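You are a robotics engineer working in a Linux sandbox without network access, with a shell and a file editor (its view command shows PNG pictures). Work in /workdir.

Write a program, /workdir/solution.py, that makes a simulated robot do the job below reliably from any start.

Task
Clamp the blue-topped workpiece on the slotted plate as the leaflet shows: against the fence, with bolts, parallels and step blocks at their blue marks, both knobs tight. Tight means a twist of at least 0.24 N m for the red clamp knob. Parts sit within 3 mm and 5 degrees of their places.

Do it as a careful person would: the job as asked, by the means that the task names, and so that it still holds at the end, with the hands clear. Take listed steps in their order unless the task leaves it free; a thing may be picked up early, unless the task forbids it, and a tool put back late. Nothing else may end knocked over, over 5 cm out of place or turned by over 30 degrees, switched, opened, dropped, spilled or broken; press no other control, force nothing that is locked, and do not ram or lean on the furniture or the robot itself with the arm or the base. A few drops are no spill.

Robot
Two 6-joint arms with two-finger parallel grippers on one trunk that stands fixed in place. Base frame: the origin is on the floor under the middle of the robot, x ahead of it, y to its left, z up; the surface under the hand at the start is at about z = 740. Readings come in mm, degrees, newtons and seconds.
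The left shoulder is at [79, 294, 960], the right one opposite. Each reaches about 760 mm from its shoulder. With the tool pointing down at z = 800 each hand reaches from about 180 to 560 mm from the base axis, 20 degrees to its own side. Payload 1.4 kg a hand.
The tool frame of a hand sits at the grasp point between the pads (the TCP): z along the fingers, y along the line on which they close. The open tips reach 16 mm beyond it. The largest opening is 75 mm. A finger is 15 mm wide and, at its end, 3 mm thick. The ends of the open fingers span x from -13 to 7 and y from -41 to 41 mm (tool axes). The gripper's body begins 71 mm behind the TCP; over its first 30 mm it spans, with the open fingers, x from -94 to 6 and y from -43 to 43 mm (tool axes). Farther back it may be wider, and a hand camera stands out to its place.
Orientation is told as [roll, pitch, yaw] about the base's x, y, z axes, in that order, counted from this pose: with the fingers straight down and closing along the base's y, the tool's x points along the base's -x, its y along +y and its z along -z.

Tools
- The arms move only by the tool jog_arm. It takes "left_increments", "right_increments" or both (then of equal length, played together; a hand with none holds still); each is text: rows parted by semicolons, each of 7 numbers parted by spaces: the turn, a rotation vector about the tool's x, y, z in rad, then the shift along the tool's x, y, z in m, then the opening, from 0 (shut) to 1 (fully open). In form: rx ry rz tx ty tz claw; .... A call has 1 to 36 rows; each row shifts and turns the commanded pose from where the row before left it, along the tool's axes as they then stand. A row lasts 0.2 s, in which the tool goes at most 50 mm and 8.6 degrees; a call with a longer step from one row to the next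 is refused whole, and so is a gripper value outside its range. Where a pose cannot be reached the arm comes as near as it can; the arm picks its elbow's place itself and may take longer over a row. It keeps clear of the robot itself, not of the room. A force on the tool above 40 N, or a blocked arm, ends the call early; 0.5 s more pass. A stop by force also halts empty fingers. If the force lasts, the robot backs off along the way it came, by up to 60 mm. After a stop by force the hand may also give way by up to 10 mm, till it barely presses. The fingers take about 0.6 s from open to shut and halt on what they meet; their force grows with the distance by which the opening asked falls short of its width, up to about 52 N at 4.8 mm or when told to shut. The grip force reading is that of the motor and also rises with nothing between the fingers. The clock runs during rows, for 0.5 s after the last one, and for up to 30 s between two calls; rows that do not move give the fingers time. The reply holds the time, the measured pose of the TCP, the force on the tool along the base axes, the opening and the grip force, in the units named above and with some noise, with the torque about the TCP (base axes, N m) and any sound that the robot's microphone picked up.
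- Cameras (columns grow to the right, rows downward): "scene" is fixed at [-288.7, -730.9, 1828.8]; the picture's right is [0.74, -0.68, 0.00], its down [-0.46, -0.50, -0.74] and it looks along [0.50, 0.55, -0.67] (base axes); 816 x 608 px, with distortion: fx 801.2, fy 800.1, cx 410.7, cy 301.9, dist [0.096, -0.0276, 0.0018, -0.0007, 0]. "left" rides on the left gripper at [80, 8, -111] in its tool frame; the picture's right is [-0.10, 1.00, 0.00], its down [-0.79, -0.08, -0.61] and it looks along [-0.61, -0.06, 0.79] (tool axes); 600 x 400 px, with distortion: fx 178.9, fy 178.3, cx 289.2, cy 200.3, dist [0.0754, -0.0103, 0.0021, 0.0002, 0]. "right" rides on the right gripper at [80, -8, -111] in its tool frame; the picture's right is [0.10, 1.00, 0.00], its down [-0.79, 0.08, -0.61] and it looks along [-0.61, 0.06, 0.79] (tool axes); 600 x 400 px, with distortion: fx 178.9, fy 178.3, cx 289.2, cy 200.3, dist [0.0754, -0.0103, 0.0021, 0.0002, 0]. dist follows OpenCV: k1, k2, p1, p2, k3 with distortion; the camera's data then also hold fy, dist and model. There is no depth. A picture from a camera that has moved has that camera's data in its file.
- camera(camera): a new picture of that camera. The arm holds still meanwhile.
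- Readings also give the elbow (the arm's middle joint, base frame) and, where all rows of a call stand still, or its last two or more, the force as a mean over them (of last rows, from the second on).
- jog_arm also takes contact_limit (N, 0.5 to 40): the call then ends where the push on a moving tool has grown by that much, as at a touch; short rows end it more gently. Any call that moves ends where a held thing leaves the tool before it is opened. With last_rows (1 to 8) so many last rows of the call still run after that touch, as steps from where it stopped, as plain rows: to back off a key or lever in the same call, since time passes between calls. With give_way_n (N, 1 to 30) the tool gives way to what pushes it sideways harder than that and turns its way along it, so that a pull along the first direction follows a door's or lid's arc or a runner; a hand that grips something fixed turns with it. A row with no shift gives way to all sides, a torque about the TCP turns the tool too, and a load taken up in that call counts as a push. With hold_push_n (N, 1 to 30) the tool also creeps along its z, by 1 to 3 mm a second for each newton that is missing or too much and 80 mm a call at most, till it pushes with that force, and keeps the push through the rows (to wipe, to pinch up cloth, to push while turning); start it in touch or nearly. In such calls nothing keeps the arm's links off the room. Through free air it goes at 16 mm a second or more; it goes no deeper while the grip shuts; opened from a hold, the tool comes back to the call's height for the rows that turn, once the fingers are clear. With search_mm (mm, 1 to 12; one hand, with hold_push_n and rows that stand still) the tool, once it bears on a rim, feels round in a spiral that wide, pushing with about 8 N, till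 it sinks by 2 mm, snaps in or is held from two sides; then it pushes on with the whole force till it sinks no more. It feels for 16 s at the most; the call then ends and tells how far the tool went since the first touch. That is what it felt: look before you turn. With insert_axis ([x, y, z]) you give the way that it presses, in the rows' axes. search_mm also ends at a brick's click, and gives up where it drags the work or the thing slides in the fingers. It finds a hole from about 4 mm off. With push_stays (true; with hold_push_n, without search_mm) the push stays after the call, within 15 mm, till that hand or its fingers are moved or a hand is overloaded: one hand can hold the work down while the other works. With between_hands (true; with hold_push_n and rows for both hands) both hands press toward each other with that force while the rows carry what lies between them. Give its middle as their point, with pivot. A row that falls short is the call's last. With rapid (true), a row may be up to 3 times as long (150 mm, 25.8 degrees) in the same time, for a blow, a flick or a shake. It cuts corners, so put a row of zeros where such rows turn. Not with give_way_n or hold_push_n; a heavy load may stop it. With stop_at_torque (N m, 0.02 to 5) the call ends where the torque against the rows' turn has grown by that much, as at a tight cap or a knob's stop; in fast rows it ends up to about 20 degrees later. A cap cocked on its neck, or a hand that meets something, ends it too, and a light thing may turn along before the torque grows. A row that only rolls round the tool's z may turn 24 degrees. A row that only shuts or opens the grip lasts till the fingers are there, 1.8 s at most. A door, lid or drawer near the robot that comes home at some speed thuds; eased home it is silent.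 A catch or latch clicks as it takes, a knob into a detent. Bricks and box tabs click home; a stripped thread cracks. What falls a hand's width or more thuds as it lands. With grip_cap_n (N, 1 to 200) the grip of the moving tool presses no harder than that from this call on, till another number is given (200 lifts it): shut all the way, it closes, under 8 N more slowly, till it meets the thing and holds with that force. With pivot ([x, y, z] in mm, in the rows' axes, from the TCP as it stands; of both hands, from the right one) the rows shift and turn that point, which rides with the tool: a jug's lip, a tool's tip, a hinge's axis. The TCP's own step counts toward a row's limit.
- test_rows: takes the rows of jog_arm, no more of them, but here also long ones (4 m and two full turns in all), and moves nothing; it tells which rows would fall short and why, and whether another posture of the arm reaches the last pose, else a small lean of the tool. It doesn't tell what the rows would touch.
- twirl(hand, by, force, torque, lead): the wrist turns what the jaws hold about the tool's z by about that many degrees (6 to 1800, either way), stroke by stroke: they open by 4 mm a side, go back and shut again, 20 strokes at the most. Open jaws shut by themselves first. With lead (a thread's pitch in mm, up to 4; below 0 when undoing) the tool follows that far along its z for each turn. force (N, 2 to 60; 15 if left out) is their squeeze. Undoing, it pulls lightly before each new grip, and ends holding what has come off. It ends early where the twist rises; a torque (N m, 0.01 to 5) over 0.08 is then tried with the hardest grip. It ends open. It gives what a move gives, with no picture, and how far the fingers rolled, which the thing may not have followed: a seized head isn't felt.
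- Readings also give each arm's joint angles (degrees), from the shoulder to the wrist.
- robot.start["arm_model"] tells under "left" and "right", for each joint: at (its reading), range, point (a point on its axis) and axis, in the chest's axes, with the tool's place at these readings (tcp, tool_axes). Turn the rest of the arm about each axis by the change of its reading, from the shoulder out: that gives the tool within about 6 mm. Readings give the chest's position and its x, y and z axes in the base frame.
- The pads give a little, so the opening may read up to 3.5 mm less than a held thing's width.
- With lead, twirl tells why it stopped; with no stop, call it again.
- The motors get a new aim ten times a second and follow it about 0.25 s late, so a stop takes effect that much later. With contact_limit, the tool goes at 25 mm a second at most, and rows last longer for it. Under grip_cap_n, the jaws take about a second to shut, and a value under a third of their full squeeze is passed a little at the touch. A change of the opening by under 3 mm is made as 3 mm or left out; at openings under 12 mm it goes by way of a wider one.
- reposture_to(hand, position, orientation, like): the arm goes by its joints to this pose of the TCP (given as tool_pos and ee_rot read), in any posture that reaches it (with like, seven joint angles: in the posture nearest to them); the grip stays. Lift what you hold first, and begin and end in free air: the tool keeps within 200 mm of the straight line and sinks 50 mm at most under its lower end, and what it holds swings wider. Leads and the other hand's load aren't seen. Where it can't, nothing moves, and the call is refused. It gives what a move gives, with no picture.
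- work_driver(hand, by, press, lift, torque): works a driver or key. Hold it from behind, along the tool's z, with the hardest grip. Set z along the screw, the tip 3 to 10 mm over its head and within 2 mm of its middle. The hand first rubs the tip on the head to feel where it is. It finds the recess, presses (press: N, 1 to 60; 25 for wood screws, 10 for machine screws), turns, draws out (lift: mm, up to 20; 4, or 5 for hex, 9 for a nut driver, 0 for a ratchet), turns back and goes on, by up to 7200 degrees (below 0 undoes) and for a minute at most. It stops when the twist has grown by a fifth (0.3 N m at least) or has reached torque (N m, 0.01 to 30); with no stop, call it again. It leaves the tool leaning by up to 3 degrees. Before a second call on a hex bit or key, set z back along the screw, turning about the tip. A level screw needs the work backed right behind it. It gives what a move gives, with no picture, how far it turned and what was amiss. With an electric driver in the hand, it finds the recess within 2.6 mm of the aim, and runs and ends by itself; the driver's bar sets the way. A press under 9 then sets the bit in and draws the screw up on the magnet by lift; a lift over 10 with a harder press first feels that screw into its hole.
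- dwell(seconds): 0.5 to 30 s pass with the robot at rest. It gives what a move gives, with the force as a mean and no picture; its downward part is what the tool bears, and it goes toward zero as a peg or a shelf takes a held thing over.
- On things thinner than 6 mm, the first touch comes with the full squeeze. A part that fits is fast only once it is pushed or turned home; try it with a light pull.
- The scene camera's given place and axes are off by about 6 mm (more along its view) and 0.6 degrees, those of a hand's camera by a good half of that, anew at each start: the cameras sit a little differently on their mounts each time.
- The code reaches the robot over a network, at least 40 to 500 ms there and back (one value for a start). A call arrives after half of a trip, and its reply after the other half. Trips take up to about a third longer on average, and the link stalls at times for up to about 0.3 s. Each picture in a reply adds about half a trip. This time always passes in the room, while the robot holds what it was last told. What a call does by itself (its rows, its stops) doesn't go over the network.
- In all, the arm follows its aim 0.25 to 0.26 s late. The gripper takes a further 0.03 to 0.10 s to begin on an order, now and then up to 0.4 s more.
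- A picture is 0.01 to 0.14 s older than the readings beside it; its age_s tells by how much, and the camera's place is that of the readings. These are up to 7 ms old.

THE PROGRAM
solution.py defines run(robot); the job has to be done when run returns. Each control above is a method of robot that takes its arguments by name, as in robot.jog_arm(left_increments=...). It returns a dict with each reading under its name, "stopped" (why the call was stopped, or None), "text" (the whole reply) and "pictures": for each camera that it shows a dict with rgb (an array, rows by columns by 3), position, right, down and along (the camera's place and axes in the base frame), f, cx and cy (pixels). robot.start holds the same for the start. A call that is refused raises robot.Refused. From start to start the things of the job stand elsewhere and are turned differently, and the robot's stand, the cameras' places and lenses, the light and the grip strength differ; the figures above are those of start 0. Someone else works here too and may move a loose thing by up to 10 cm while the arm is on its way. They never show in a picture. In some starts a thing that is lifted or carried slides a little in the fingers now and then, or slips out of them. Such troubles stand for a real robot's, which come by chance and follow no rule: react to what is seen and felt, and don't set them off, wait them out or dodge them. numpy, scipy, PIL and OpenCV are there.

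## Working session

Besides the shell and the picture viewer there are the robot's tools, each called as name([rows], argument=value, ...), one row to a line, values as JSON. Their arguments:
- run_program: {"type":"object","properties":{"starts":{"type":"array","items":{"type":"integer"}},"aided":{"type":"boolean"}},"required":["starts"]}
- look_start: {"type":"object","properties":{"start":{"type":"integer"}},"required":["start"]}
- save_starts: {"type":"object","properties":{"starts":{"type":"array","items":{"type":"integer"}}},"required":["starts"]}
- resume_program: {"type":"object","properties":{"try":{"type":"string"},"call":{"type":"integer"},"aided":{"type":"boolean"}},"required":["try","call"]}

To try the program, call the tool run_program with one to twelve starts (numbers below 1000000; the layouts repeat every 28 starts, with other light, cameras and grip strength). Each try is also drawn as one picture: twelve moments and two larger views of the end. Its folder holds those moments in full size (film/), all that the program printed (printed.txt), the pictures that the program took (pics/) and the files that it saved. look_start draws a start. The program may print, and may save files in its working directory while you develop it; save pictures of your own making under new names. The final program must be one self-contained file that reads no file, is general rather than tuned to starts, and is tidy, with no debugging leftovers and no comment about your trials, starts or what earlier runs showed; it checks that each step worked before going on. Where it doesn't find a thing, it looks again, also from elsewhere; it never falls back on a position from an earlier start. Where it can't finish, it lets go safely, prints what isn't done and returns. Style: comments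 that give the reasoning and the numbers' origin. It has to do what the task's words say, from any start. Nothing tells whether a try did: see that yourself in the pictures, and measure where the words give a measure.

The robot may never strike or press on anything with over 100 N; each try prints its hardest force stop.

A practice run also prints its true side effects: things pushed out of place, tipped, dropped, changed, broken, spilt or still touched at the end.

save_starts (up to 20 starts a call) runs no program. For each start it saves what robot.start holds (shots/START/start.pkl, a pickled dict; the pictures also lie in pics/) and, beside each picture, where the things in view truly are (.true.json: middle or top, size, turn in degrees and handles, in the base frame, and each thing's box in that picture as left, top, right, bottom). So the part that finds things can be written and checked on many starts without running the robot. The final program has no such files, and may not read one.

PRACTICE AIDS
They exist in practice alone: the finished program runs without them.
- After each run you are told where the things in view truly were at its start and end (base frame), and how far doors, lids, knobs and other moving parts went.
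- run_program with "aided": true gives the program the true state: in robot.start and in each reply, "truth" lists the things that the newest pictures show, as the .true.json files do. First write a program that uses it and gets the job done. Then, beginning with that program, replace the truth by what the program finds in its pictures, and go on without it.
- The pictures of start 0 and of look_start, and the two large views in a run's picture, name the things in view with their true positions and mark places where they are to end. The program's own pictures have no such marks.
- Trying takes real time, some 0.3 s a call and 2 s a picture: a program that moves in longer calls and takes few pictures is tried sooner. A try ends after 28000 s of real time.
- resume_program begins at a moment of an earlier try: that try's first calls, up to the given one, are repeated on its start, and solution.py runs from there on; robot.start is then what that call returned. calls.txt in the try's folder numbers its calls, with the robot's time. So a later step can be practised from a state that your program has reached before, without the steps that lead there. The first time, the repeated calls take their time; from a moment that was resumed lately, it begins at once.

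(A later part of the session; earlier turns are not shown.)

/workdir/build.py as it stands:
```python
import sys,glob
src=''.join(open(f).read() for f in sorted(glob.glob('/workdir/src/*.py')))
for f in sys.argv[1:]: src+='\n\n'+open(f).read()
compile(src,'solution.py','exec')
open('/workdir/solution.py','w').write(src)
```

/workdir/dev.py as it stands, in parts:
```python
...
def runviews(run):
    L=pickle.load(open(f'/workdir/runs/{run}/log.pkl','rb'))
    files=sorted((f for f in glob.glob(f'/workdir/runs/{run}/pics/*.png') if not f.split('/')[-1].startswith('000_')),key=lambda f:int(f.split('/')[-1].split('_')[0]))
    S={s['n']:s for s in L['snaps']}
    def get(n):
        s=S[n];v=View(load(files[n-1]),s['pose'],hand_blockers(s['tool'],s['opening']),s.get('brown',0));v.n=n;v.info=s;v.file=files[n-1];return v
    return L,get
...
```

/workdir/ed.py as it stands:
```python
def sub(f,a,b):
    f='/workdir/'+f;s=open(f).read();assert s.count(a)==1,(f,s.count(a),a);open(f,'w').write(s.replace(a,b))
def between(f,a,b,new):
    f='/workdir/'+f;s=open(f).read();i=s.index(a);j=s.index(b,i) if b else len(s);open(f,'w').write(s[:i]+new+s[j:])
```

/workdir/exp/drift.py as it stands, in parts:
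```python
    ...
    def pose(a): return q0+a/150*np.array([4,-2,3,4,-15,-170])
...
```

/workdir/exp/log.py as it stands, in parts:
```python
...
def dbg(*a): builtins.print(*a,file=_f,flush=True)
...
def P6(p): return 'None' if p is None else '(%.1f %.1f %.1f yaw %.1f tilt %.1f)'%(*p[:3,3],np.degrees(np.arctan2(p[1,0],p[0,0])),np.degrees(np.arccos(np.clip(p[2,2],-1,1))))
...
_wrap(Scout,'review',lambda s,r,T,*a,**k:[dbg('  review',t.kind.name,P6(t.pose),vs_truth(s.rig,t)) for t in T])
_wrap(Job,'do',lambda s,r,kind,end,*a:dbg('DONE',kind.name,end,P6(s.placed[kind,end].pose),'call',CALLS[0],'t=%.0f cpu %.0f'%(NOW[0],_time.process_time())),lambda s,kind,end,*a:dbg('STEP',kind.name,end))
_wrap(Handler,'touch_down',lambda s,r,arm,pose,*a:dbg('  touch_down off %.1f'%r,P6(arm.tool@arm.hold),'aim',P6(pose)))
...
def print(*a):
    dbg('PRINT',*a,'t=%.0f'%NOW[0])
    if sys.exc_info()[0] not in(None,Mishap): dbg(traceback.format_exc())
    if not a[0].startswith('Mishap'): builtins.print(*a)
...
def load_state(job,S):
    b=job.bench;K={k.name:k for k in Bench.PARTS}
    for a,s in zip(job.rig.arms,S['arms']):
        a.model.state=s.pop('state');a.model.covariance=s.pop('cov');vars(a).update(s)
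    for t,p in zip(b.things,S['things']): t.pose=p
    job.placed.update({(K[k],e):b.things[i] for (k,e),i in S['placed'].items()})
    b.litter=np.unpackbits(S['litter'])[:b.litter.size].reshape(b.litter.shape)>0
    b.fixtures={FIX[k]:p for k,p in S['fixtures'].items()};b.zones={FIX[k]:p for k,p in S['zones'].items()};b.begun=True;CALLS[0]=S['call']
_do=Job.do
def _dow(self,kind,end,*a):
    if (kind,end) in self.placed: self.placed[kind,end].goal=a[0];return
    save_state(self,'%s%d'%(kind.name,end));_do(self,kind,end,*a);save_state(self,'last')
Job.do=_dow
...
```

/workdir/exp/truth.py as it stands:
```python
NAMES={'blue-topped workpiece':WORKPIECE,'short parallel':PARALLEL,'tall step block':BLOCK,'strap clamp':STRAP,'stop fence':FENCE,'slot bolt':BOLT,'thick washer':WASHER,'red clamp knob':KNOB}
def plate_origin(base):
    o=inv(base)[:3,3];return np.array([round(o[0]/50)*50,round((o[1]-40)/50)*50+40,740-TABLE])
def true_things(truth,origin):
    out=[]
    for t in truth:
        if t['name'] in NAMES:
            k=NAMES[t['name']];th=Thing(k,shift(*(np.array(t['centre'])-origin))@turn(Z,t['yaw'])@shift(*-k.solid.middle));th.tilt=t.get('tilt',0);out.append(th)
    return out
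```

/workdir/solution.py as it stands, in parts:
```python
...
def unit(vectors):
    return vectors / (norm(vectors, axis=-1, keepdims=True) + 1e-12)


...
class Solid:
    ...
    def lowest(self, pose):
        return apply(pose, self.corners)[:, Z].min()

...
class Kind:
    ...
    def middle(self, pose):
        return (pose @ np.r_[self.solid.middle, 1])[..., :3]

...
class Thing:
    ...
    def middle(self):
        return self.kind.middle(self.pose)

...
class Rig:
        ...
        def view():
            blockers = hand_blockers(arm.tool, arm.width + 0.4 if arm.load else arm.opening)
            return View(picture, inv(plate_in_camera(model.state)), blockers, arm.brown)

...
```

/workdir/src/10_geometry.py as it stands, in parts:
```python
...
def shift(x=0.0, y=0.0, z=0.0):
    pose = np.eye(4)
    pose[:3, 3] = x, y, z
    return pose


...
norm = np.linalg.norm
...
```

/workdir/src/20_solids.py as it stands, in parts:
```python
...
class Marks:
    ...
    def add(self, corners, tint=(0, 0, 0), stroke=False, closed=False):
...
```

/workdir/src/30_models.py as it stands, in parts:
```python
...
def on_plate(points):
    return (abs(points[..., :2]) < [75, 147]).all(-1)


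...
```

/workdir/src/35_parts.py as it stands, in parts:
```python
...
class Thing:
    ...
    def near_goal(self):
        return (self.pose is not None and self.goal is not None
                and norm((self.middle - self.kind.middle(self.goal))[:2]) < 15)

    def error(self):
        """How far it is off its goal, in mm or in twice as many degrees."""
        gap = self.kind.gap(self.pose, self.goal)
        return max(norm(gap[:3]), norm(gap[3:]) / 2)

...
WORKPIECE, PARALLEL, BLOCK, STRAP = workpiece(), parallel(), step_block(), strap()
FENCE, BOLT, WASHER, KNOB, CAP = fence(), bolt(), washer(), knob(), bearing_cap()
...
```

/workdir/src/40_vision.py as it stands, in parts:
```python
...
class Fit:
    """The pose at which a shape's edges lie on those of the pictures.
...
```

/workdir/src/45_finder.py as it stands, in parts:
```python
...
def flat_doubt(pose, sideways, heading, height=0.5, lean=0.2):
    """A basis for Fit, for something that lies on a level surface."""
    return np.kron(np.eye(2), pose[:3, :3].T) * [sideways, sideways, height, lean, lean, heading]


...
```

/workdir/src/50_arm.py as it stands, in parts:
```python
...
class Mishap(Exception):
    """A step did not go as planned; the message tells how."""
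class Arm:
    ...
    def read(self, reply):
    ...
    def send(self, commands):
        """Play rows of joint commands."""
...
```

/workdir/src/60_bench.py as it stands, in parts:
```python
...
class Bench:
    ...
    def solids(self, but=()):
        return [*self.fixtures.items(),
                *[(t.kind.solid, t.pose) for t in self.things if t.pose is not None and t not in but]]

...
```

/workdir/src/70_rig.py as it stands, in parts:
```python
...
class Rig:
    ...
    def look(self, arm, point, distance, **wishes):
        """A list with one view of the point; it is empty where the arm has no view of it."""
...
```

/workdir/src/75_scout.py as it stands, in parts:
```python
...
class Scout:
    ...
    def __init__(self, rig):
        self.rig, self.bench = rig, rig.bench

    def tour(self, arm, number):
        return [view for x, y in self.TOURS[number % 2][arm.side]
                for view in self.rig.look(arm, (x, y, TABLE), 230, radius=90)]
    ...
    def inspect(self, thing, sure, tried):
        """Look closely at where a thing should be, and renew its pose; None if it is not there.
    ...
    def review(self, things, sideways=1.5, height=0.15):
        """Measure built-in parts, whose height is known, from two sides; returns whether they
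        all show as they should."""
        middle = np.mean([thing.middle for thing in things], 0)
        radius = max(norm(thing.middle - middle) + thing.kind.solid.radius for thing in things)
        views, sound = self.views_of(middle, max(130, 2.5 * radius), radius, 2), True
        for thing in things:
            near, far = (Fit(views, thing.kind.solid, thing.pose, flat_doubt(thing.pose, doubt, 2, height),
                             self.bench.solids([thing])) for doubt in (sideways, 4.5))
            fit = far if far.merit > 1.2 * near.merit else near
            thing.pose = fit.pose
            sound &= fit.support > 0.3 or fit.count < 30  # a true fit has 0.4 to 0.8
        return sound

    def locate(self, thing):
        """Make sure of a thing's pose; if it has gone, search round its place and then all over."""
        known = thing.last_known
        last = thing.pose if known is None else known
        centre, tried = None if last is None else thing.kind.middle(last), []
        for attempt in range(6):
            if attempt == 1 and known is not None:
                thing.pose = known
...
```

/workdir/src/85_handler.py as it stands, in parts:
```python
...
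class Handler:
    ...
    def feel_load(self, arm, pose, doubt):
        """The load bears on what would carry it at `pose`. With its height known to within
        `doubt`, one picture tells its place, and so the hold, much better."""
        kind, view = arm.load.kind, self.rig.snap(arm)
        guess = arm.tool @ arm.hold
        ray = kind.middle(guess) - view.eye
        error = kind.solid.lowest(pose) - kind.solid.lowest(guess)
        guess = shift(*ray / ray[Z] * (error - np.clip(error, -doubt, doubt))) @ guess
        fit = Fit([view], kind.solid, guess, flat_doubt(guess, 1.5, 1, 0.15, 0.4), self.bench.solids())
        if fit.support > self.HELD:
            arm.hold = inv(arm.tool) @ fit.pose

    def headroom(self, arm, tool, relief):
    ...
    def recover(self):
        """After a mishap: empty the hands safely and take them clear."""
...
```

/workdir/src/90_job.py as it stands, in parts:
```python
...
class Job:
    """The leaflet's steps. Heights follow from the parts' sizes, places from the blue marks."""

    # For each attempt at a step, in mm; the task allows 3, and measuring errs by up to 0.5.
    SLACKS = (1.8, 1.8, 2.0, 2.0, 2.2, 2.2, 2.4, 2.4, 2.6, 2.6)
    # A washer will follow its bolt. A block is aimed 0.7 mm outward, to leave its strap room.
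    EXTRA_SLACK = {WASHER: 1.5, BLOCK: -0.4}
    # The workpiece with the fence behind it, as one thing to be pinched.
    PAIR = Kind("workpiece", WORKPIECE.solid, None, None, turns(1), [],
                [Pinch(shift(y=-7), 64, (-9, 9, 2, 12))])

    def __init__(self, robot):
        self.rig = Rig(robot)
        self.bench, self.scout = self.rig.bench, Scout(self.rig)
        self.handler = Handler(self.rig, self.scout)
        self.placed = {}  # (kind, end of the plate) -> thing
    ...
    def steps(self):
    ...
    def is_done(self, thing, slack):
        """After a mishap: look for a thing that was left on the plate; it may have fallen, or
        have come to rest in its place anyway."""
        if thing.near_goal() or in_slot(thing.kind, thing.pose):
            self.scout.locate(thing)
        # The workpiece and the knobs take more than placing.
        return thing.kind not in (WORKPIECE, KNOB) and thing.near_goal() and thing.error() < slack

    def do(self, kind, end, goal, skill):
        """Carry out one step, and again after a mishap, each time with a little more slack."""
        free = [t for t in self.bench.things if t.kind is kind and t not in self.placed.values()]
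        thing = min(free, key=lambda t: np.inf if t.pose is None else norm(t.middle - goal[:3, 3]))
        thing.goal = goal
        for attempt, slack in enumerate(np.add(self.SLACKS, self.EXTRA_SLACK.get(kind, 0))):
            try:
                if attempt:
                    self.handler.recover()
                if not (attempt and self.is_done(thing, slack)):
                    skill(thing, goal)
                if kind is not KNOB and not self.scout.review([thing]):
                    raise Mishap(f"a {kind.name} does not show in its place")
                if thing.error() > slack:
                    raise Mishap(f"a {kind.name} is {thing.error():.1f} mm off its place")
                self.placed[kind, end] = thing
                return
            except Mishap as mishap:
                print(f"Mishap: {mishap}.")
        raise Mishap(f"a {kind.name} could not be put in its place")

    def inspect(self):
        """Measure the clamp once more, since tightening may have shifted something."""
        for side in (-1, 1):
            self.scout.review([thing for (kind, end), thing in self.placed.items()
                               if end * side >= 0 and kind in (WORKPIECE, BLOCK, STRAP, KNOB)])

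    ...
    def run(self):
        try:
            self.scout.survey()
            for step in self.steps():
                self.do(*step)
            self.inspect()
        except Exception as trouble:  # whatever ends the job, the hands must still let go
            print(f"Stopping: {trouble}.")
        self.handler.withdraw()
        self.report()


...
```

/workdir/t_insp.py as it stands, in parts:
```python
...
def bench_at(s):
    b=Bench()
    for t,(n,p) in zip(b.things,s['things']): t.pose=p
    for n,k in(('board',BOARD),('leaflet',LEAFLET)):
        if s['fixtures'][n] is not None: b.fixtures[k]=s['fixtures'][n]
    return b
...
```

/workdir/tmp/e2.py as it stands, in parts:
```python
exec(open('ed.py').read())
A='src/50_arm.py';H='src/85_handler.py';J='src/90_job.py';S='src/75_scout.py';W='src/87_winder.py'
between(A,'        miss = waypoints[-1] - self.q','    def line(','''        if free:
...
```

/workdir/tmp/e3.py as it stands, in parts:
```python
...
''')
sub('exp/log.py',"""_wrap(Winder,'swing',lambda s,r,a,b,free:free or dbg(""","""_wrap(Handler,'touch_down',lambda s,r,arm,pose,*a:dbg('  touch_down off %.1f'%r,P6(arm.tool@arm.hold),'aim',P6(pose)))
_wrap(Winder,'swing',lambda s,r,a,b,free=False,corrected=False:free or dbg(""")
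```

```bash
cd /workdir && for f in runs/0{26,27,33,35,39,41}_*/dbg.txt; do awk -v d=$(basename $(dirname $f)) '/^STEP/{s=$2" "$3" "$4;h=0} /held thing left/{h=1} /^    snap/{t=$4} /inspect .* None/{ if(!h && !a[s]++) printf "%s %s %s I; ", d, s, t} /not where it was/{ if(!h && !a[s]++) printf "%s %s %s T; ", d, s, t}' $f; done | fold -w 220
```

```text
026_start12 step block 1 t=1262 I; 026_start23 parallel -1  t=455 T; 026_start25 parallel 1  t=589 I; 026_start3 parallel -1  t=633 I; 026_start9 step block 1 t=1368 I; 027_start19 parallel 1  t=882 T; 027_start19 step b
lock 1 t=1260 I; 027_start24 knob -1  t=1145 T; 027_start25 fence 0  t=305 I; 027_start25 washer -1  t=1627 T; 027_start25 washer 1  t=1794 I; 027_start3 knob -1  t=1397 T; 027_start6 step block 1 t=961 T; 027_start6 str
ap 1  t=1567 T; 033_start2 strap -1  t=1075 T; 033_start20 parallel -1  t=396 T; 033_start26 parallel -1  t=380 I; 033_start4 parallel 1  t=615 T; 033_start4 step block -1 t=1099 I; 033_start6 strap 1  t=1875 T; 035_star
t26 parallel -1  t=356 I; 035_start39 workpiece 0  t=623 I; 035_start41 step block -1 t=810 I; 035_start45 workpiece 0  t=497 T; 039_start60 step block 1 t=1080 I; 039_start61 bolt -1  t=336 T; 039_start62 step block -1 
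t=929 I; 039_start65 step block 1 t=1073 I; 039_start65 washer -1  t=1572 T; 039_start76 workpiece 0  t=680 I; 039_start82 parallel -1  t=446 I; 039_start82 knob -1  t=1382 I; 039_start82 knob 1  t=2252 I; 041_start103 p
arallel 1  t=706 T; 041_start103 step block 1 t=1199 I; 041_start104 knob 1  t=1929 T; 041_start107 step block -1 t=674 T; 041_start110 parallel -1  t=434 I; 041_start110 knob 1  t=2126 I; 041_start89 parallel 1  t=779 I
; 041_start90 parallel -1  t=401 T; 041_start96 parallel -1  t=659 I; 
```

```bash
cd /workdir && export OMP_NUM_THREADS=1 && cat > t_shows.py <<'E'
from t_insp import *
covers = {PARALLEL: WORKPIECE, WORKPIECE: STRAP, BLOCK: STRAP}
rng=np.random.default_rng(0);A={};B={}
for run in sorted(glob.glob('runs/041*')):
    txt=open(run+'/dbg.txt').read()
    L,get=runviews(run[5:])
    for m in re.finditer(r'snap (\d+) .*\n(?:  !! send.*\n)*    snap (\d+) .*\n  review (parallel|step block|strap) \(([-\d.]+) ([-\d.]+)',txt):
        vs=[get(int(m.group(i))) for i in(1,2)];b=bench_at(vs[-1].info);c=np.array([float(m.group(4)),float(m.group(5))])
        P=[t for t in b.things if t.pose is not None and on_plate(t.middle)]
        for t in P:
            if t.kind in covers and norm(t.pose[:2,3]-c)>10 and not any(u.kind is covers[t.kind] and norm(u.middle-t.middle)<70 for u in P):
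                f=Fit(vs[-1:],t.kind.solid,t.pose,flat_doubt(t.pose,1,1,.15),b.solids([t]))
                A.setdefault(t.kind.name,[]).append('%.2f/%d'%(f.support,f.count))
                a=rng.uniform(0,6.3);g=shift(*rng.uniform(20,40)*np.array([np.cos(a),np.sin(a)]))@t.pose
                f=Fit(vs[-1:],t.kind.solid,g,flat_doubt(g,1,1,.15),b.solids([t]))
                B.setdefault(t.kind.name,[]).append('%.2f'%(f.support))
for k in A: print(k,'true',*sorted(A[k]));print('   moved',*sorted(B[k]))
E
python t_shows.py
```

```text
parallel true 0.38/61 0.39/60 0.40/51 0.40/60 0.47/61 0.47/61 0.51/64 0.52/50 0.55/61 0.59/42 0.59/56 0.62/44 0.69/37 0.72/46 0.73/46 0.77/47
   moved 0.00 0.00 0.00 0.00 0.08 0.20 0.28 0.29 0.30 0.30 0.30 0.32 0.34 0.39 0.40 0.45
workpiece true 0.43/187 0.47/203 0.49/155 0.51/208 0.52/199 0.54/178 0.56/139 0.57/210 0.59/207 0.61/208 0.62/174 0.62/209 0.62/211 0.63/196 0.63/216 0.64/160 0.66/186 0.67/209 0.67/219 0.69/128 0.69/176 0.70/34 0.71/131 0.72/203 0.73/205 0.73/208 0.73/8 0.74/84 0.76/178 0.76/187 0.76/211 0.77/203 0.78/212 0.86/221 0.87/172 0.87/216
   moved 0.00 0.03 0.07 0.08 0.10 0.10 0.11 0.12 0.13 0.13 0.14 0.14 0.15 0.17 0.17 0.17 0.19 0.20 0.20 0.21 0.22 0.22 0.24 0.24 0.25 0.25 0.26 0.29 0.30 0.31 0.31 0.32 0.32 0.35 0.41 0.50
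step block true 0.00/0 0.00/0 0.00/0 0.00/0 0.00/0 0.00/0 0.00/0 0.39/51 0.40/27 0.41/29 0.49/41 0.51/33 0.51/63 0.54/53 0.60/34 0.66/63 0.67/62 0.68/42 0.68/53 0.69/57 0.71/59 0.72/51 0.72/59 0.73/47 0.73/59 0.76/58 0.78/47 0.80/46 0.83/46 0.84/27 0.91/26 0.93/25 0.96/22
   moved 0.00 0.00 0.00 0.00 0.00 0.00 0.00 0.00 0.00 0.03 0.03 0.08 0.15 0.17 0.17 0.17 0.18 0.19 0.19 0.20 0.21 0.22 0.24 0.24 0.24 0.26 0.34 0.34 0.35 0.36 0.37 0.38 0.39
```

```bash
cd /workdir && export OMP_NUM_THREADS=1 && python - <<'E'
from ed import *
sub('src/75_scout.py','''        self.rig, self.bench = rig, rig.bench

    def tour''','''        self.rig, self.bench = rig, rig.bench
        self.latest = None  # the last view that was taken of the plate

    def tour''')
sub('src/75_scout.py','''            sound &= fit.support > 0.3 or fit.count < 30  # a true fit has 0.4 to 0.8
        return sound
''','''            sound &= fit.support > 0.3 or fit.count < 30  # a true fit has 0.4 to 0.8
        self.latest = views[-1]
        return sound

    def still_there(self, thing):
        """Whether a built-in part is in its place; in doubt it is given a closer look."""
        fit = Fit([self.latest], thing.kind.solid, thing.pose, flat_doubt(thing.pose, 1, 1, 0.15),
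                  self.bench.solids([thing]))
        return fit.support > 0.45 or fit.count < 20 or self.review([thing]) and thing.error() < 3
''')
between('src/90_job.py','    def do(self, kind, end, goal, skill):','    def inspect(self):','''    def disturbed(self):
        """Strike off the placed parts that lay loose and have been moved; returns whether any have."""
        before = len(self.placed)
        for key, thing in list(self.placed.items()):
            covers = [t for t in self.bench.things if t.kind is self.HELD_DOWN_BY.get(thing.kind)]
            if covers and not any(t.near_goal() and norm(t.middle - thing.middle) < 70 for t in covers):
                if not self.scout.still_there(thing):
                    print(f"Mishap: a {thing.kind.name} is no longer in its place.")
                    del self.placed[key]
        return len(self.placed) < before

    def do(self, kind, end, goal, skill):
        """Carry out one step, and again after a mishap, each time with a little more slack. It is
        broken off if an earlier step turns out to be undone."""
        free = [t for t in self.bench.things if t.kind is kind and t not in self.placed.values()]
        thing = min(free, key=lambda t: np.inf if t.pose is None else norm(t.middle - goal[:3, 3]))
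        upset, thing.goal = thing.goal is not None, goal
        for slack in np.add(self.SLACKS, self.EXTRA_SLACK.get(kind, 0)):
            try:
                if upset:
                    self.handler.recover()
                if not (upset and self.is_done(thing, slack)):
                    skill(thing, goal)
                shows = kind is KNOB or self.scout.review([thing])
                if self.disturbed():
                    return
                if not shows:
                    raise Mishap(f"a {kind.name} does not show in its place")
                if thing.error() > slack:
                    raise Mishap(f"a {kind.name} is {thing.error():.1f} mm off its place")
                self.placed[kind, end] = thing
                return
            except Mishap as mishap:
                print(f"Mishap: {mishap}.")
                upset = True
        raise Mishap(f"a {kind.name} could not be put in its place")

    def build(self):
        """Always do the first step that is not done; of 14, a few may come round again."""
        for _ in range(24):
            due = next((step for step in self.steps() if step[:2] not in self.placed), None)
            if due is None:
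                return
            self.do(*due)

''')
sub('src/90_job.py','''            for step in self.steps():
                self.do(*step)
''','''            self.build()
''')
sub('src/90_job.py','''    # The workpiece with the fence behind it,''','''    HELD_DOWN_BY = {PARALLEL: WORKPIECE, WORKPIECE: STRAP, BLOCK: STRAP}  # till then they lie loose
    # The workpiece with the fence behind it,''')
sub('exp/log.py','''lambda s,r,kind,end,*a:dbg('DONE',kind.name,end,P6(s.placed[kind,end].pose),''','''lambda s,r,kind,end,*a:dbg('DONE',kind.name,end,(kind,end) in s.placed and P6(s.placed[kind,end].pose),''')
sub('exp/log.py','''    if (kind,end) in self.placed: self.placed[kind,end].goal=a[0];return
''','')
sub('exp/log.py','''b.begun=True;CALLS[0]=S['call']
''','''b.begun=True;CALLS[0]=S['call']
    for k,e,g,_ in job.steps():
        if (k,e) not in job.placed: break
        job.placed[k,e].goal=g;job.placed[k,e].last_known=job.placed[k,e].pose
''')
E
awk '/STEP step block/{f=1} f' runs/041_start93/dbg.txt | grep -vE "^     (grip|settle|sight)|   wind|!! send" | cut -c1-170 | awk '/STEP strap/{exit} 1' | grep -vE "^    snap|^     load" | head -120
```

```text
STEP step block -1
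   sightings step block [122, 123] 0.76+0.47 [136. 116.  -7.] | 0.51+0.27 [117. 119. -15.] | 0.42+0.07 [134. 109. -22.]
   sightings strap [122, 123] 0.37+0.28 [121. 125.   7.] | 0.41+0.21 [141. 111. -21.]
  inspect step block (136.3 116.3 -29.9 yaw 150.1 tilt 0.3) err [-0.6  1.3  0.6] yaw 0 cpu 72
 pick step block left cost 8.0 w 25 tilt 30 q [ 11.  61.  63.  23.  79. -12.] hold [  2.   0.  30. 174.   0. -47.] to (-125.0 40.0 -30.0 yaw 60.0 tilt 0.0)
   track step block (137.1 115.1 -30.1 yaw 150.3 tilt 0.2) moved [-1.2  0.7 -0.2 -0.   0.1  0.2] err [0.1 0.1 0.4] yaw 0
   track step block (137.3 114.6 -30.3 yaw 150.4 tilt 0.1) moved [-0.4  0.3 -0.2  0.   0.1  0.2] err [ 0.3 -0.4  0.2] yaw 0
   see_load SLID (127.4 116.3 6.6 yaw 150.6 tilt 2.4) err [1.3 0.1 0.1] yaw 1 T3
   see_load  (-128.8 44.1 -15.8 yaw 59.7 tilt 1.0) err [-0.6 -1.3 -0.3] yaw 1 T1
   see_load  (-123.4 39.2 -24.6 yaw 59.8 tilt 0.6) err [-0.6 -0.7 -0.1] yaw 1 T1
  approach ->-0.8 (-125.5 40.2 -30.8 yaw 59.9 tilt 0.0) F [-1.4, 0.3, 1.5]
  feel_load (-125.3 40.9 -30.0 yaw 59.8 tilt 0.2) err [-0.3 -0.  -0.5] yaw 1
  touch_down off 1.0 (-125.3 40.9 -30.0 yaw 59.8 tilt 0.2) aim (-125.0 40.0 -30.0 yaw 60.0 tilt 0.0)
   track step block (-125.1 40.9 -30.0 yaw 60.1 tilt 0.1) moved [-0.1  0.6 -0.  -0.   0.1  0.1] err [-0.1 -0.   0.5] yaw 1
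   sightings step block [131, 132] 0.73+0.49 [-125.   41.   -7.] | 0.60+0.21 [-123.   48.  -22.] | 0.35+0.17 [-106.   47.  -16.]
   sightings strap [131, 132] 0.43+0.17 [-133.   36.  -20.] | 0.31+0.14 [-113.   34.  -20.]
  inspect step block (-124.7 40.5 -29.9 yaw 59.9 tilt 0.2) err [ 0.3 -0.4  0.6] yaw 1 cpu 77
 pick step block right cost 2.7 w 27 tilt 7 q [ 53.  60.  58.  59.  82. -96.] hold [  -5.    9.   38.  123. -123.   -8.] to (0.0 -78.2 0.0 yaw -90.0 tilt 0.0)
   track step block (-125.0 41.1 -30.0 yaw 59.1 tilt 0.1) moved [ 0.3  0.5 -0.1  0.  -0.1 -0.8] err [-0.   0.1  0.5] yaw 0
   track step block (-125.2 41.1 -30.2 yaw 58.9 tilt 0.1) moved [-0.1  0.2 -0.2  0.  -0.1 -0.2] err [-0.2  0.1  0.3] yaw -0
   see_load  (-128.0 37.0 13.6 yaw 58.0 tilt 0.3) err [0.1 0.2 0.1] yaw -1 T1
   see_load  (-10.5 -79.0 69.1 yaw -89.8 tilt 0.9) err [0.9 0.2 0.6] yaw -1 T1
   see_load  (0.3 -77.7 4.4 yaw -90.0 tilt 0.7) err [ 0.1  0.1 -0.1] yaw -1 T1
   see_load  (1.4 -77.4 5.8 yaw -89.8 tilt 1.1) err [-0.  -0.6  0.3] yaw -1 T1
  approach ->0.1 (2.0 -77.2 0.1 yaw -89.7 tilt 0.7) F [-7.4, -3.7, -1.1]
  feel_load (0.9 -77.7 0.2 yaw -90.1 tilt 0.7) err [-0.3 -0.9 -0.3] yaw -1 T1
  touch_down off 1.0 (0.9 -77.7 0.2 yaw -90.1 tilt 0.7) aim (0.0 -78.2 0.0 yaw -90.0 tilt 0.0)
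   see_load  (1.4 -78.0 5.5 yaw -90.1 tilt 0.6) err [ 0.2 -0.1 -0. ] yaw -1 T1
   see_load  (1.5 -77.4 5.6 yaw -90.0 tilt 0.8) err [ 0.2 -0.6  0.1] yaw -1 T1
  approach ->0.1 (-1.1 -79.0 0.1 yaw -90.0 tilt 0.3) F [-6.5, -2.4, -2.0]
  feel_load (-2.0 -79.2 0.1 yaw -89.8 tilt 0.3) err [ 0.1 -0.2 -0.4] yaw -1
  touch_down off 2.2 (-2.0 -79.2 0.1 yaw -89.8 tilt 0.3) aim (0.0 -78.2 0.0 yaw -90.0 tilt 0.0)
   see_load  (3.1 -76.3 5.3 yaw -90.0 tilt 0.9) err [-0.2 -0.5  0.8] yaw -1 T1
   see_load  (1.2 -77.6 3.5 yaw -90.2 tilt 0.4) err [ 0.1 -0.7  0. ] yaw -1 T1
  approach ->0.9 (-2.0 -79.5 0.9 yaw -90.1 tilt 0.6) F [-4.8, -2.6, 0.1]
  feel_load (-3.1 -80.0 0.2 yaw -90.2 tilt 0.7) err [ 0.2 -0.8 -0.3] yaw -1 T1
  touch_down off 3.5 (-3.1 -80.0 0.2 yaw -90.2 tilt 0.7) aim (0.0 -78.2 0.0 yaw -90.0 tilt 0.0)
   see_load  (-0.8 -78.8 1.8 yaw -90.1 tilt 0.1) err [ 0.2 -0.8  1.3] yaw -1
   see_load  (1.2 -77.4 5.7 yaw -90.0 tilt 0.6) err [ 0.  -0.5  0.2] yaw -1 T1
  approach ->0.8 (-0.6 -78.8 0.8 yaw -90.0 tilt 0.1) F [-7.6, -4.8, -0.8]
  feel_load (-1.7 -79.0 0.0 yaw -90.0 tilt 0.1) err [ 0.3  0.1 -0.5] yaw -1
  touch_down off 1.9 (-1.7 -79.0 0.0 yaw -90.0 tilt 0.1) aim (0.0 -78.2 0.0 yaw -90.0 tilt 0.0)
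   track step block (-2.1 -78.8 -0.0 yaw -89.9 tilt 0.0) moved [ 0.5 -1.6 -0.  -0.  -0.   0.1] err [-0.1  0.2  0.5] yaw -1
  review step block (-2.1 -78.8 -0.1 yaw -89.4 tilt 0.1) err [-0.1  0.2  0.4] yaw -0
PRINT Mishap: a step block is 2.1 mm off its place. t=947
   sightings step block [152, 153] 0.75+0.64 [ -2. -79.  23.] | 0.46+0.17 [  5. -97.  14.] | 0.40+0.19 [-17. -75.  11.] | 0.34+0.16 [  3. -74.   8.]
   sightings strap [152, 153] 0.48+0.23 [ -7. -67.  12.] | 0.29+0.11 [  9. -74.   6.] | 0.20+0.10 [  -4. -107.   36.]
  inspect step block (-2.1 -78.7 0.4 yaw -89.5 tilt 0.1) err [-0.1  0.3  0.9] yaw -0 cpu 82
 pick step block right cost 2.7 w 18 tilt 15 q [31. 51. 67. 45. 98. 30.] hold [   8.   14.   45.  119. -119.  -16.] to (-2.1 -78.7 0.4 yaw -89.5 tilt 0.1)
   track step block (-1.9 -78.6 0.2 yaw -89.4 tilt 0.1) moved [-0.2  0.2 -0.2  0.  -0.   0.1] err [0.1 0.4 0.7] yaw -0
   track step block (-2.0 -78.6 0.0 yaw -89.1 tilt 0.1) moved [-0.  -0.1 -0.2  0.  -0.   0.3] err [0.  0.4 0.5] yaw -0
   see_load  (-3.9 -79.9 2.7 yaw -90.1 tilt 0.1) err [-1.9 -0.9  0.2] yaw -0
   see_load SLID (2.2 -77.6 5.0 yaw -90.4 tilt 1.6) err [-0.4 -0.8 -0.5] yaw -0 T1
  approach ->0.3 (2.2 -77.5 0.3 yaw -90.3 tilt 1.4) F [-5.5, -2.8, -2.0]
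  feel_load (1.3 -78.1 0.3 yaw -90.3 tilt 1.3) err [-0.2 -0.2 -0.2] yaw -0 T1
  touch_down off 1.3 (1.3 -78.1 0.3 yaw -90.3 tilt 1.3) aim (0.0 -78.2 0.0 yaw -90.0 tilt 0.0)
   see_load  (-1.4 -78.7 2.2 yaw -90.0 tilt 0.4) err [-0.5 -0.7  0.7] yaw 0
   see_load  (-0.7 -79.0 0.5 yaw -90.2 tilt 0.1) err [ 0.3 -0.   0. ] yaw -0 T1
   see_load  (-0.5 -78.7 1.4 yaw -90.6 tilt 0.2) err [-0.5 -0.7  0.9] yaw -1
  approach ->0.6 (0.9 -77.7 0.6 yaw -90.3 tilt 0.3) F [-1.5, -0.7, 0.2]
  feel_load (0.5 -78.0 0.1 yaw -90.4 tilt 0.3) err [ 0.5 -0.1 -0.4] yaw -0
  touch_down off 0.5 (0.5 -78.0 0.1 yaw -90.4 tilt 0.3) aim (0.0 -78.2 0.0 yaw -90.0 tilt 0.0)
   track step block (0.1 -78.0 -0.0 yaw -90.4 tilt 0.1) moved [ 0.8 -2.1 -0.  -0.  -0.1 -0.4] err [0.1 0.1 0.5] yaw -0
  review step block (0.3 -77.7 -0.1 yaw -90.3 tilt 0.1) err [0.4 0.3 0.4] yaw -0
DONE step block -1 (0.3 -77.7 -0.1 yaw -90.3 tilt 0.1) call 607 t=1029 cpu 84
STEP step block 1
   sightings step block [166, 167] 0.78+0.51 [258. 283. -10.] | 0.35+0.09 [243. 278. -17.]
   sightings strap [166, 167] 0.50+0.25 [262. 293. -25.] | 0.36+0.24 [242. 277. -18.] | 0.33+0.23 [252. 299.   5.]
  inspect step block (255.8 282.8 -30.0 yaw 54.8 tilt 0.1) err [-4.2  1.8  0.5] yaw -0 cpu 87
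 pick step block left cost 11.1 w 27 tilt 60 q [-12.  80.  37.   9.  49. -25.] hold [ 19.  -9.  34. -91. -91.  52.] to (0.0 78.2 0.0 yaw 90.0 tilt 0.0)
   track step block (259.9 285.1 -30.0 yaw 55.0 tilt 0.1) moved [ 4.3 -2.1 -0.  -0.   0.   0.3] err [-0.   4.1  0.5] yaw 0
   track step block (260.6 287.8 -30.3 yaw 55.6 tilt 0.1) moved [ 2.6  1.  -0.2  0.  -0.   0.5] err [0.6 6.8 0.2] yaw 1
PRINT Mishap: the fingers missed a step block. t=1070
   sightings step block [170, 171] 0.74+0.50 [258. 271. -10.] | 0.38+0.12 [245. 270. -19.]
   sightings strap [170, 171] 0.49+0.17 [262. 282. -26.] | 0.38+0.17 [249. 264. -22.]
  inspect step block (255.9 270.4 -30.0 yaw 66.3 tilt 0.0) err [-1.   1.4  0.5] yaw -1 cpu 90
 pick step block left cost 9.0 w 18 tilt 60 q [ -9.  71.  55.  -6.  60. -14.] hold [ 27. -13.  36. -91. -91.  52.] to (0.0 78.2 0.0 yaw 90.0 tilt 0.0)
   track step block (253.4 271.6 -30.2 yaw 66.6 tilt 0.0) moved [ 0.   2.8 -0.2 -0.   0.   0.4] err [-3.6  2.6  0.3] yaw -0
   track step block (251.5 273.1 -30.5 yaw 66.9 tilt 0.0) moved [ 0.6  2.3 -0.4 -0.  -0.   0.3] err [-5.4  4.1 -0. ] yaw -0
   see_load SLID (240.8 271.1 -2.3 yaw 68.0 tilt 2.5) err [-2.3  2.6  0.2] yaw 1 T3
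   see_load  (-16.8 87.4 57.4 yaw 90.0 tilt 3.9) err [-2.4 -0.3  0.8] yaw 2 T6
   see_load  (-1.7 77.9 2.3 yaw 89.7 tilt 0.4) err [-1.7  0.8  0.8] yaw 2 T2
   see_load SLID (1.2 76.7 3.7 yaw 89.5 tilt 0.5) err [-2.7  0.5 -0.8] yaw 1 T1
   see_load  (1.5 76.4 3.7 yaw 89.5 tilt 0.4) err [-2.5  0.3 -0.8] yaw 2 T1
  approach ->-0.5 (2.5 77.1 -0.5 yaw 89.8 tilt 0.4) F [-2.8, 0.8, 2.2]
  feel_load (4.6 77.0 0.3 yaw 90.0 tilt 0.4) err [-0.4  0.8 -0.2] yaw 2 T1
  touch_down off 4.7 (4.6 77.0 0.3 yaw 90.0 tilt 0.4) aim (0.0 78.2 0.0 yaw 90.0 tilt 0.0)
   see_load  (2.5 75.6 3.3 yaw 89.8 tilt 0.7) err [-0.7  0.8 -0.2] yaw 2
   see_load SLID (0.1 77.4 2.0 yaw 89.9 tilt 0.4) err [-0.8  0.5 -0.5] yaw 2
   see_load  (0.9 77.4 4.3 yaw 89.7 tilt 0.2) err [-1.1  0.4 -1.2] yaw 2 T1
  approach ->-0.7 (-0.1 77.9 -0.7 yaw 89.8 tilt 0.3) F [-1.6, 0.1, 1.4]
  feel_load (-8.5 79.4 0.1 yaw 89.6 tilt 0.4) err [-9.3  2.4 -0.4] yaw 2 T1
  touch_down off 8.6 (-8.5 79.4 0.1 yaw 89.6 tilt 0.4) aim (0.0 78.2 0.0 yaw 90.0 tilt 0.0)
   see_load SLID (0.4 75.7 4.1 yaw 88.9 tilt 0.7) err [-10.8   2.7  -1.4] yaw 1 T1
   see_load  (2.0 78.0 4.3 yaw 89.6 tilt 1.0) err [-10.4   1.9  -1.2] yaw 1 T2
  approach ->-1.2 (1.0 79.3 -1.2 yaw 90.0 tilt 0.7) F [-1.4, 1.4, 0.8]
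  feel_load (-16.8 79.7 0.2 yaw 90.3 tilt 0.7) err [-28.1   2.7  -0.3] yaw 1 T1
  touch_down off 16.9 (-16.8 79.7 0.2 yaw 90.3 tilt 0.7) aim (0.0 78.2 0.0 yaw 90.0 tilt 0.0)
   see_load SLID (1.5 73.7 8.6 yaw 90.1 tilt 1.2) err [-29.2   3.1   1.1] yaw 2 T1
   see_load SLID (0.4 78.6 1.7 yaw 89.3 tilt 1.0) err [-29.2   3.5   0.2] yaw 1 T2
   see_load SLID (1.9 74.1 3.2 yaw 91.5 tilt 3.6) err [-29.2   1.5  -1.3] yaw 3 T2
  approach ->0.1 (0.6 77.7 0.1 yaw 90.5 tilt 1.8) F [-1.2, 0.4, 1.1]
  feel_load (-4.4 76.4 0.8 yaw 90.0 tilt 1.8) err [-34.4   1.2  -0.8] yaw 3 T3
  touch_down off 4.7 (-4.4 76.4 0.8 yaw 90.0 tilt 1.8) aim (0.0 78.2 0.0 yaw 90.0 tilt 0.0)
   track step block (-2.0 73.8 0.1 yaw 89.7 tilt 0.0) moved [-2.6 -2.5  0.1 -0.  -0.  -0.3] err [-32.   -1.2   0.6] yaw 2
  review step block (-2.2 68.9 0.2 yaw 90.1 tilt 0.1) err [-32.2  -6.1   0.7] yaw 2
PRINT Mishap: a step block does not show in its place. t=1182
   sightings step block [194, 195] 0.67+0.56 [31. 75. 23.] | 0.49+0.34 [46. 79. 18.] | 0.46+0.30 [35. 96. 19.] | 0.01+0.23 [-2. 68. 23.]
   sightings strap [194, 195] 0.34+0.18 [45. 81.  4.] | 0.35+0.21 [27. 66. 13.]
  inspect step block (30.6 75.3 0.0 yaw 87.9 tilt 0.1) err [0.6 0.3 0.5] yaw -0 cpu 96
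   sightings step block [196, 197] 0.65+0.50 [31. 75. 22.] | 0.39+0.24 [26. 79.  5.] | 0.46+0.17 [31. 95. 15.]
   sightings strap [196, 197] 0.33+0.12 [47. 81.  5.]
  inspect step block (30.5 75.5 -0.0 yaw 87.5 tilt 0.1) err [0.5 0.5 0.5] yaw -0 cpu 98
 pick step block left cost 2.5 w 25 tilt 7 q [ 12.  53.  71.  51.  80. 104.] hold [  5.   0.  28.   0. 173.   0.] to (0.0 78.2 0.0 yaw 90.0 tilt 0.0)
   track step block (30.8 75.5 -0.1 yaw 87.6 tilt 0.1) moved [-0.  -0.2 -0.  -0.  -0.   0. ] err [0.7 0.4 0.4] yaw -0
   track step block (30.8 75.4 -0.1 yaw 87.6 tilt 0.1) moved [-0.  0. -0. -0. -0.  0.] err [0.7 0.4 0.4] yaw -0
   see_load  (25.3 77.9 14.2 yaw 87.2 tilt 2.0) err [-0.2 -0.6  0.7] yaw 0 T1
   see_load  (-3.8 84.8 66.9 yaw 90.2 tilt 1.2) err [0.4 0.4 0.4] yaw 0
   see_load  (-1.0 77.4 3.7 yaw 89.4 tilt 0.2) err [-0.  -0.7  0.2] yaw 0 T1
   see_load  (1.5 77.4 4.3 yaw 89.8 tilt 0.6) err [ 0.3 -0.7 -0.2] yaw -0 T1
```

```bash
cd /workdir && export OMP_NUM_THREADS=1 && python - <<'E'
from ed import *
sub('src/85_handler.py','''        ray = kind.middle(guess) - view.eye
        error = kind.solid.lowest(pose) - kind.solid.lowest(guess)
        guess = shift(*ray / ray[Z] * (error - np.clip(error, -doubt, doubt))) @ guess
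''','''        error = kind.solid.lowest(pose) - kind.solid.lowest(guess)
        error -= np.clip(error, -doubt, doubt)
        # The error lies mostly along the line of sight, unless that is nearly level.
        sight = unit(kind.middle(guess) - view.eye)
        guess = shift(*error * sight[:2] * sight[Z] / max(sight[Z] ** 2, 0.25), error) @ guess
''')
E
python build.py exp/truth.py exp/log.py && python -c "
import ast;ast.parse(open('solution.py').read())"
```

```text
(no output)
```

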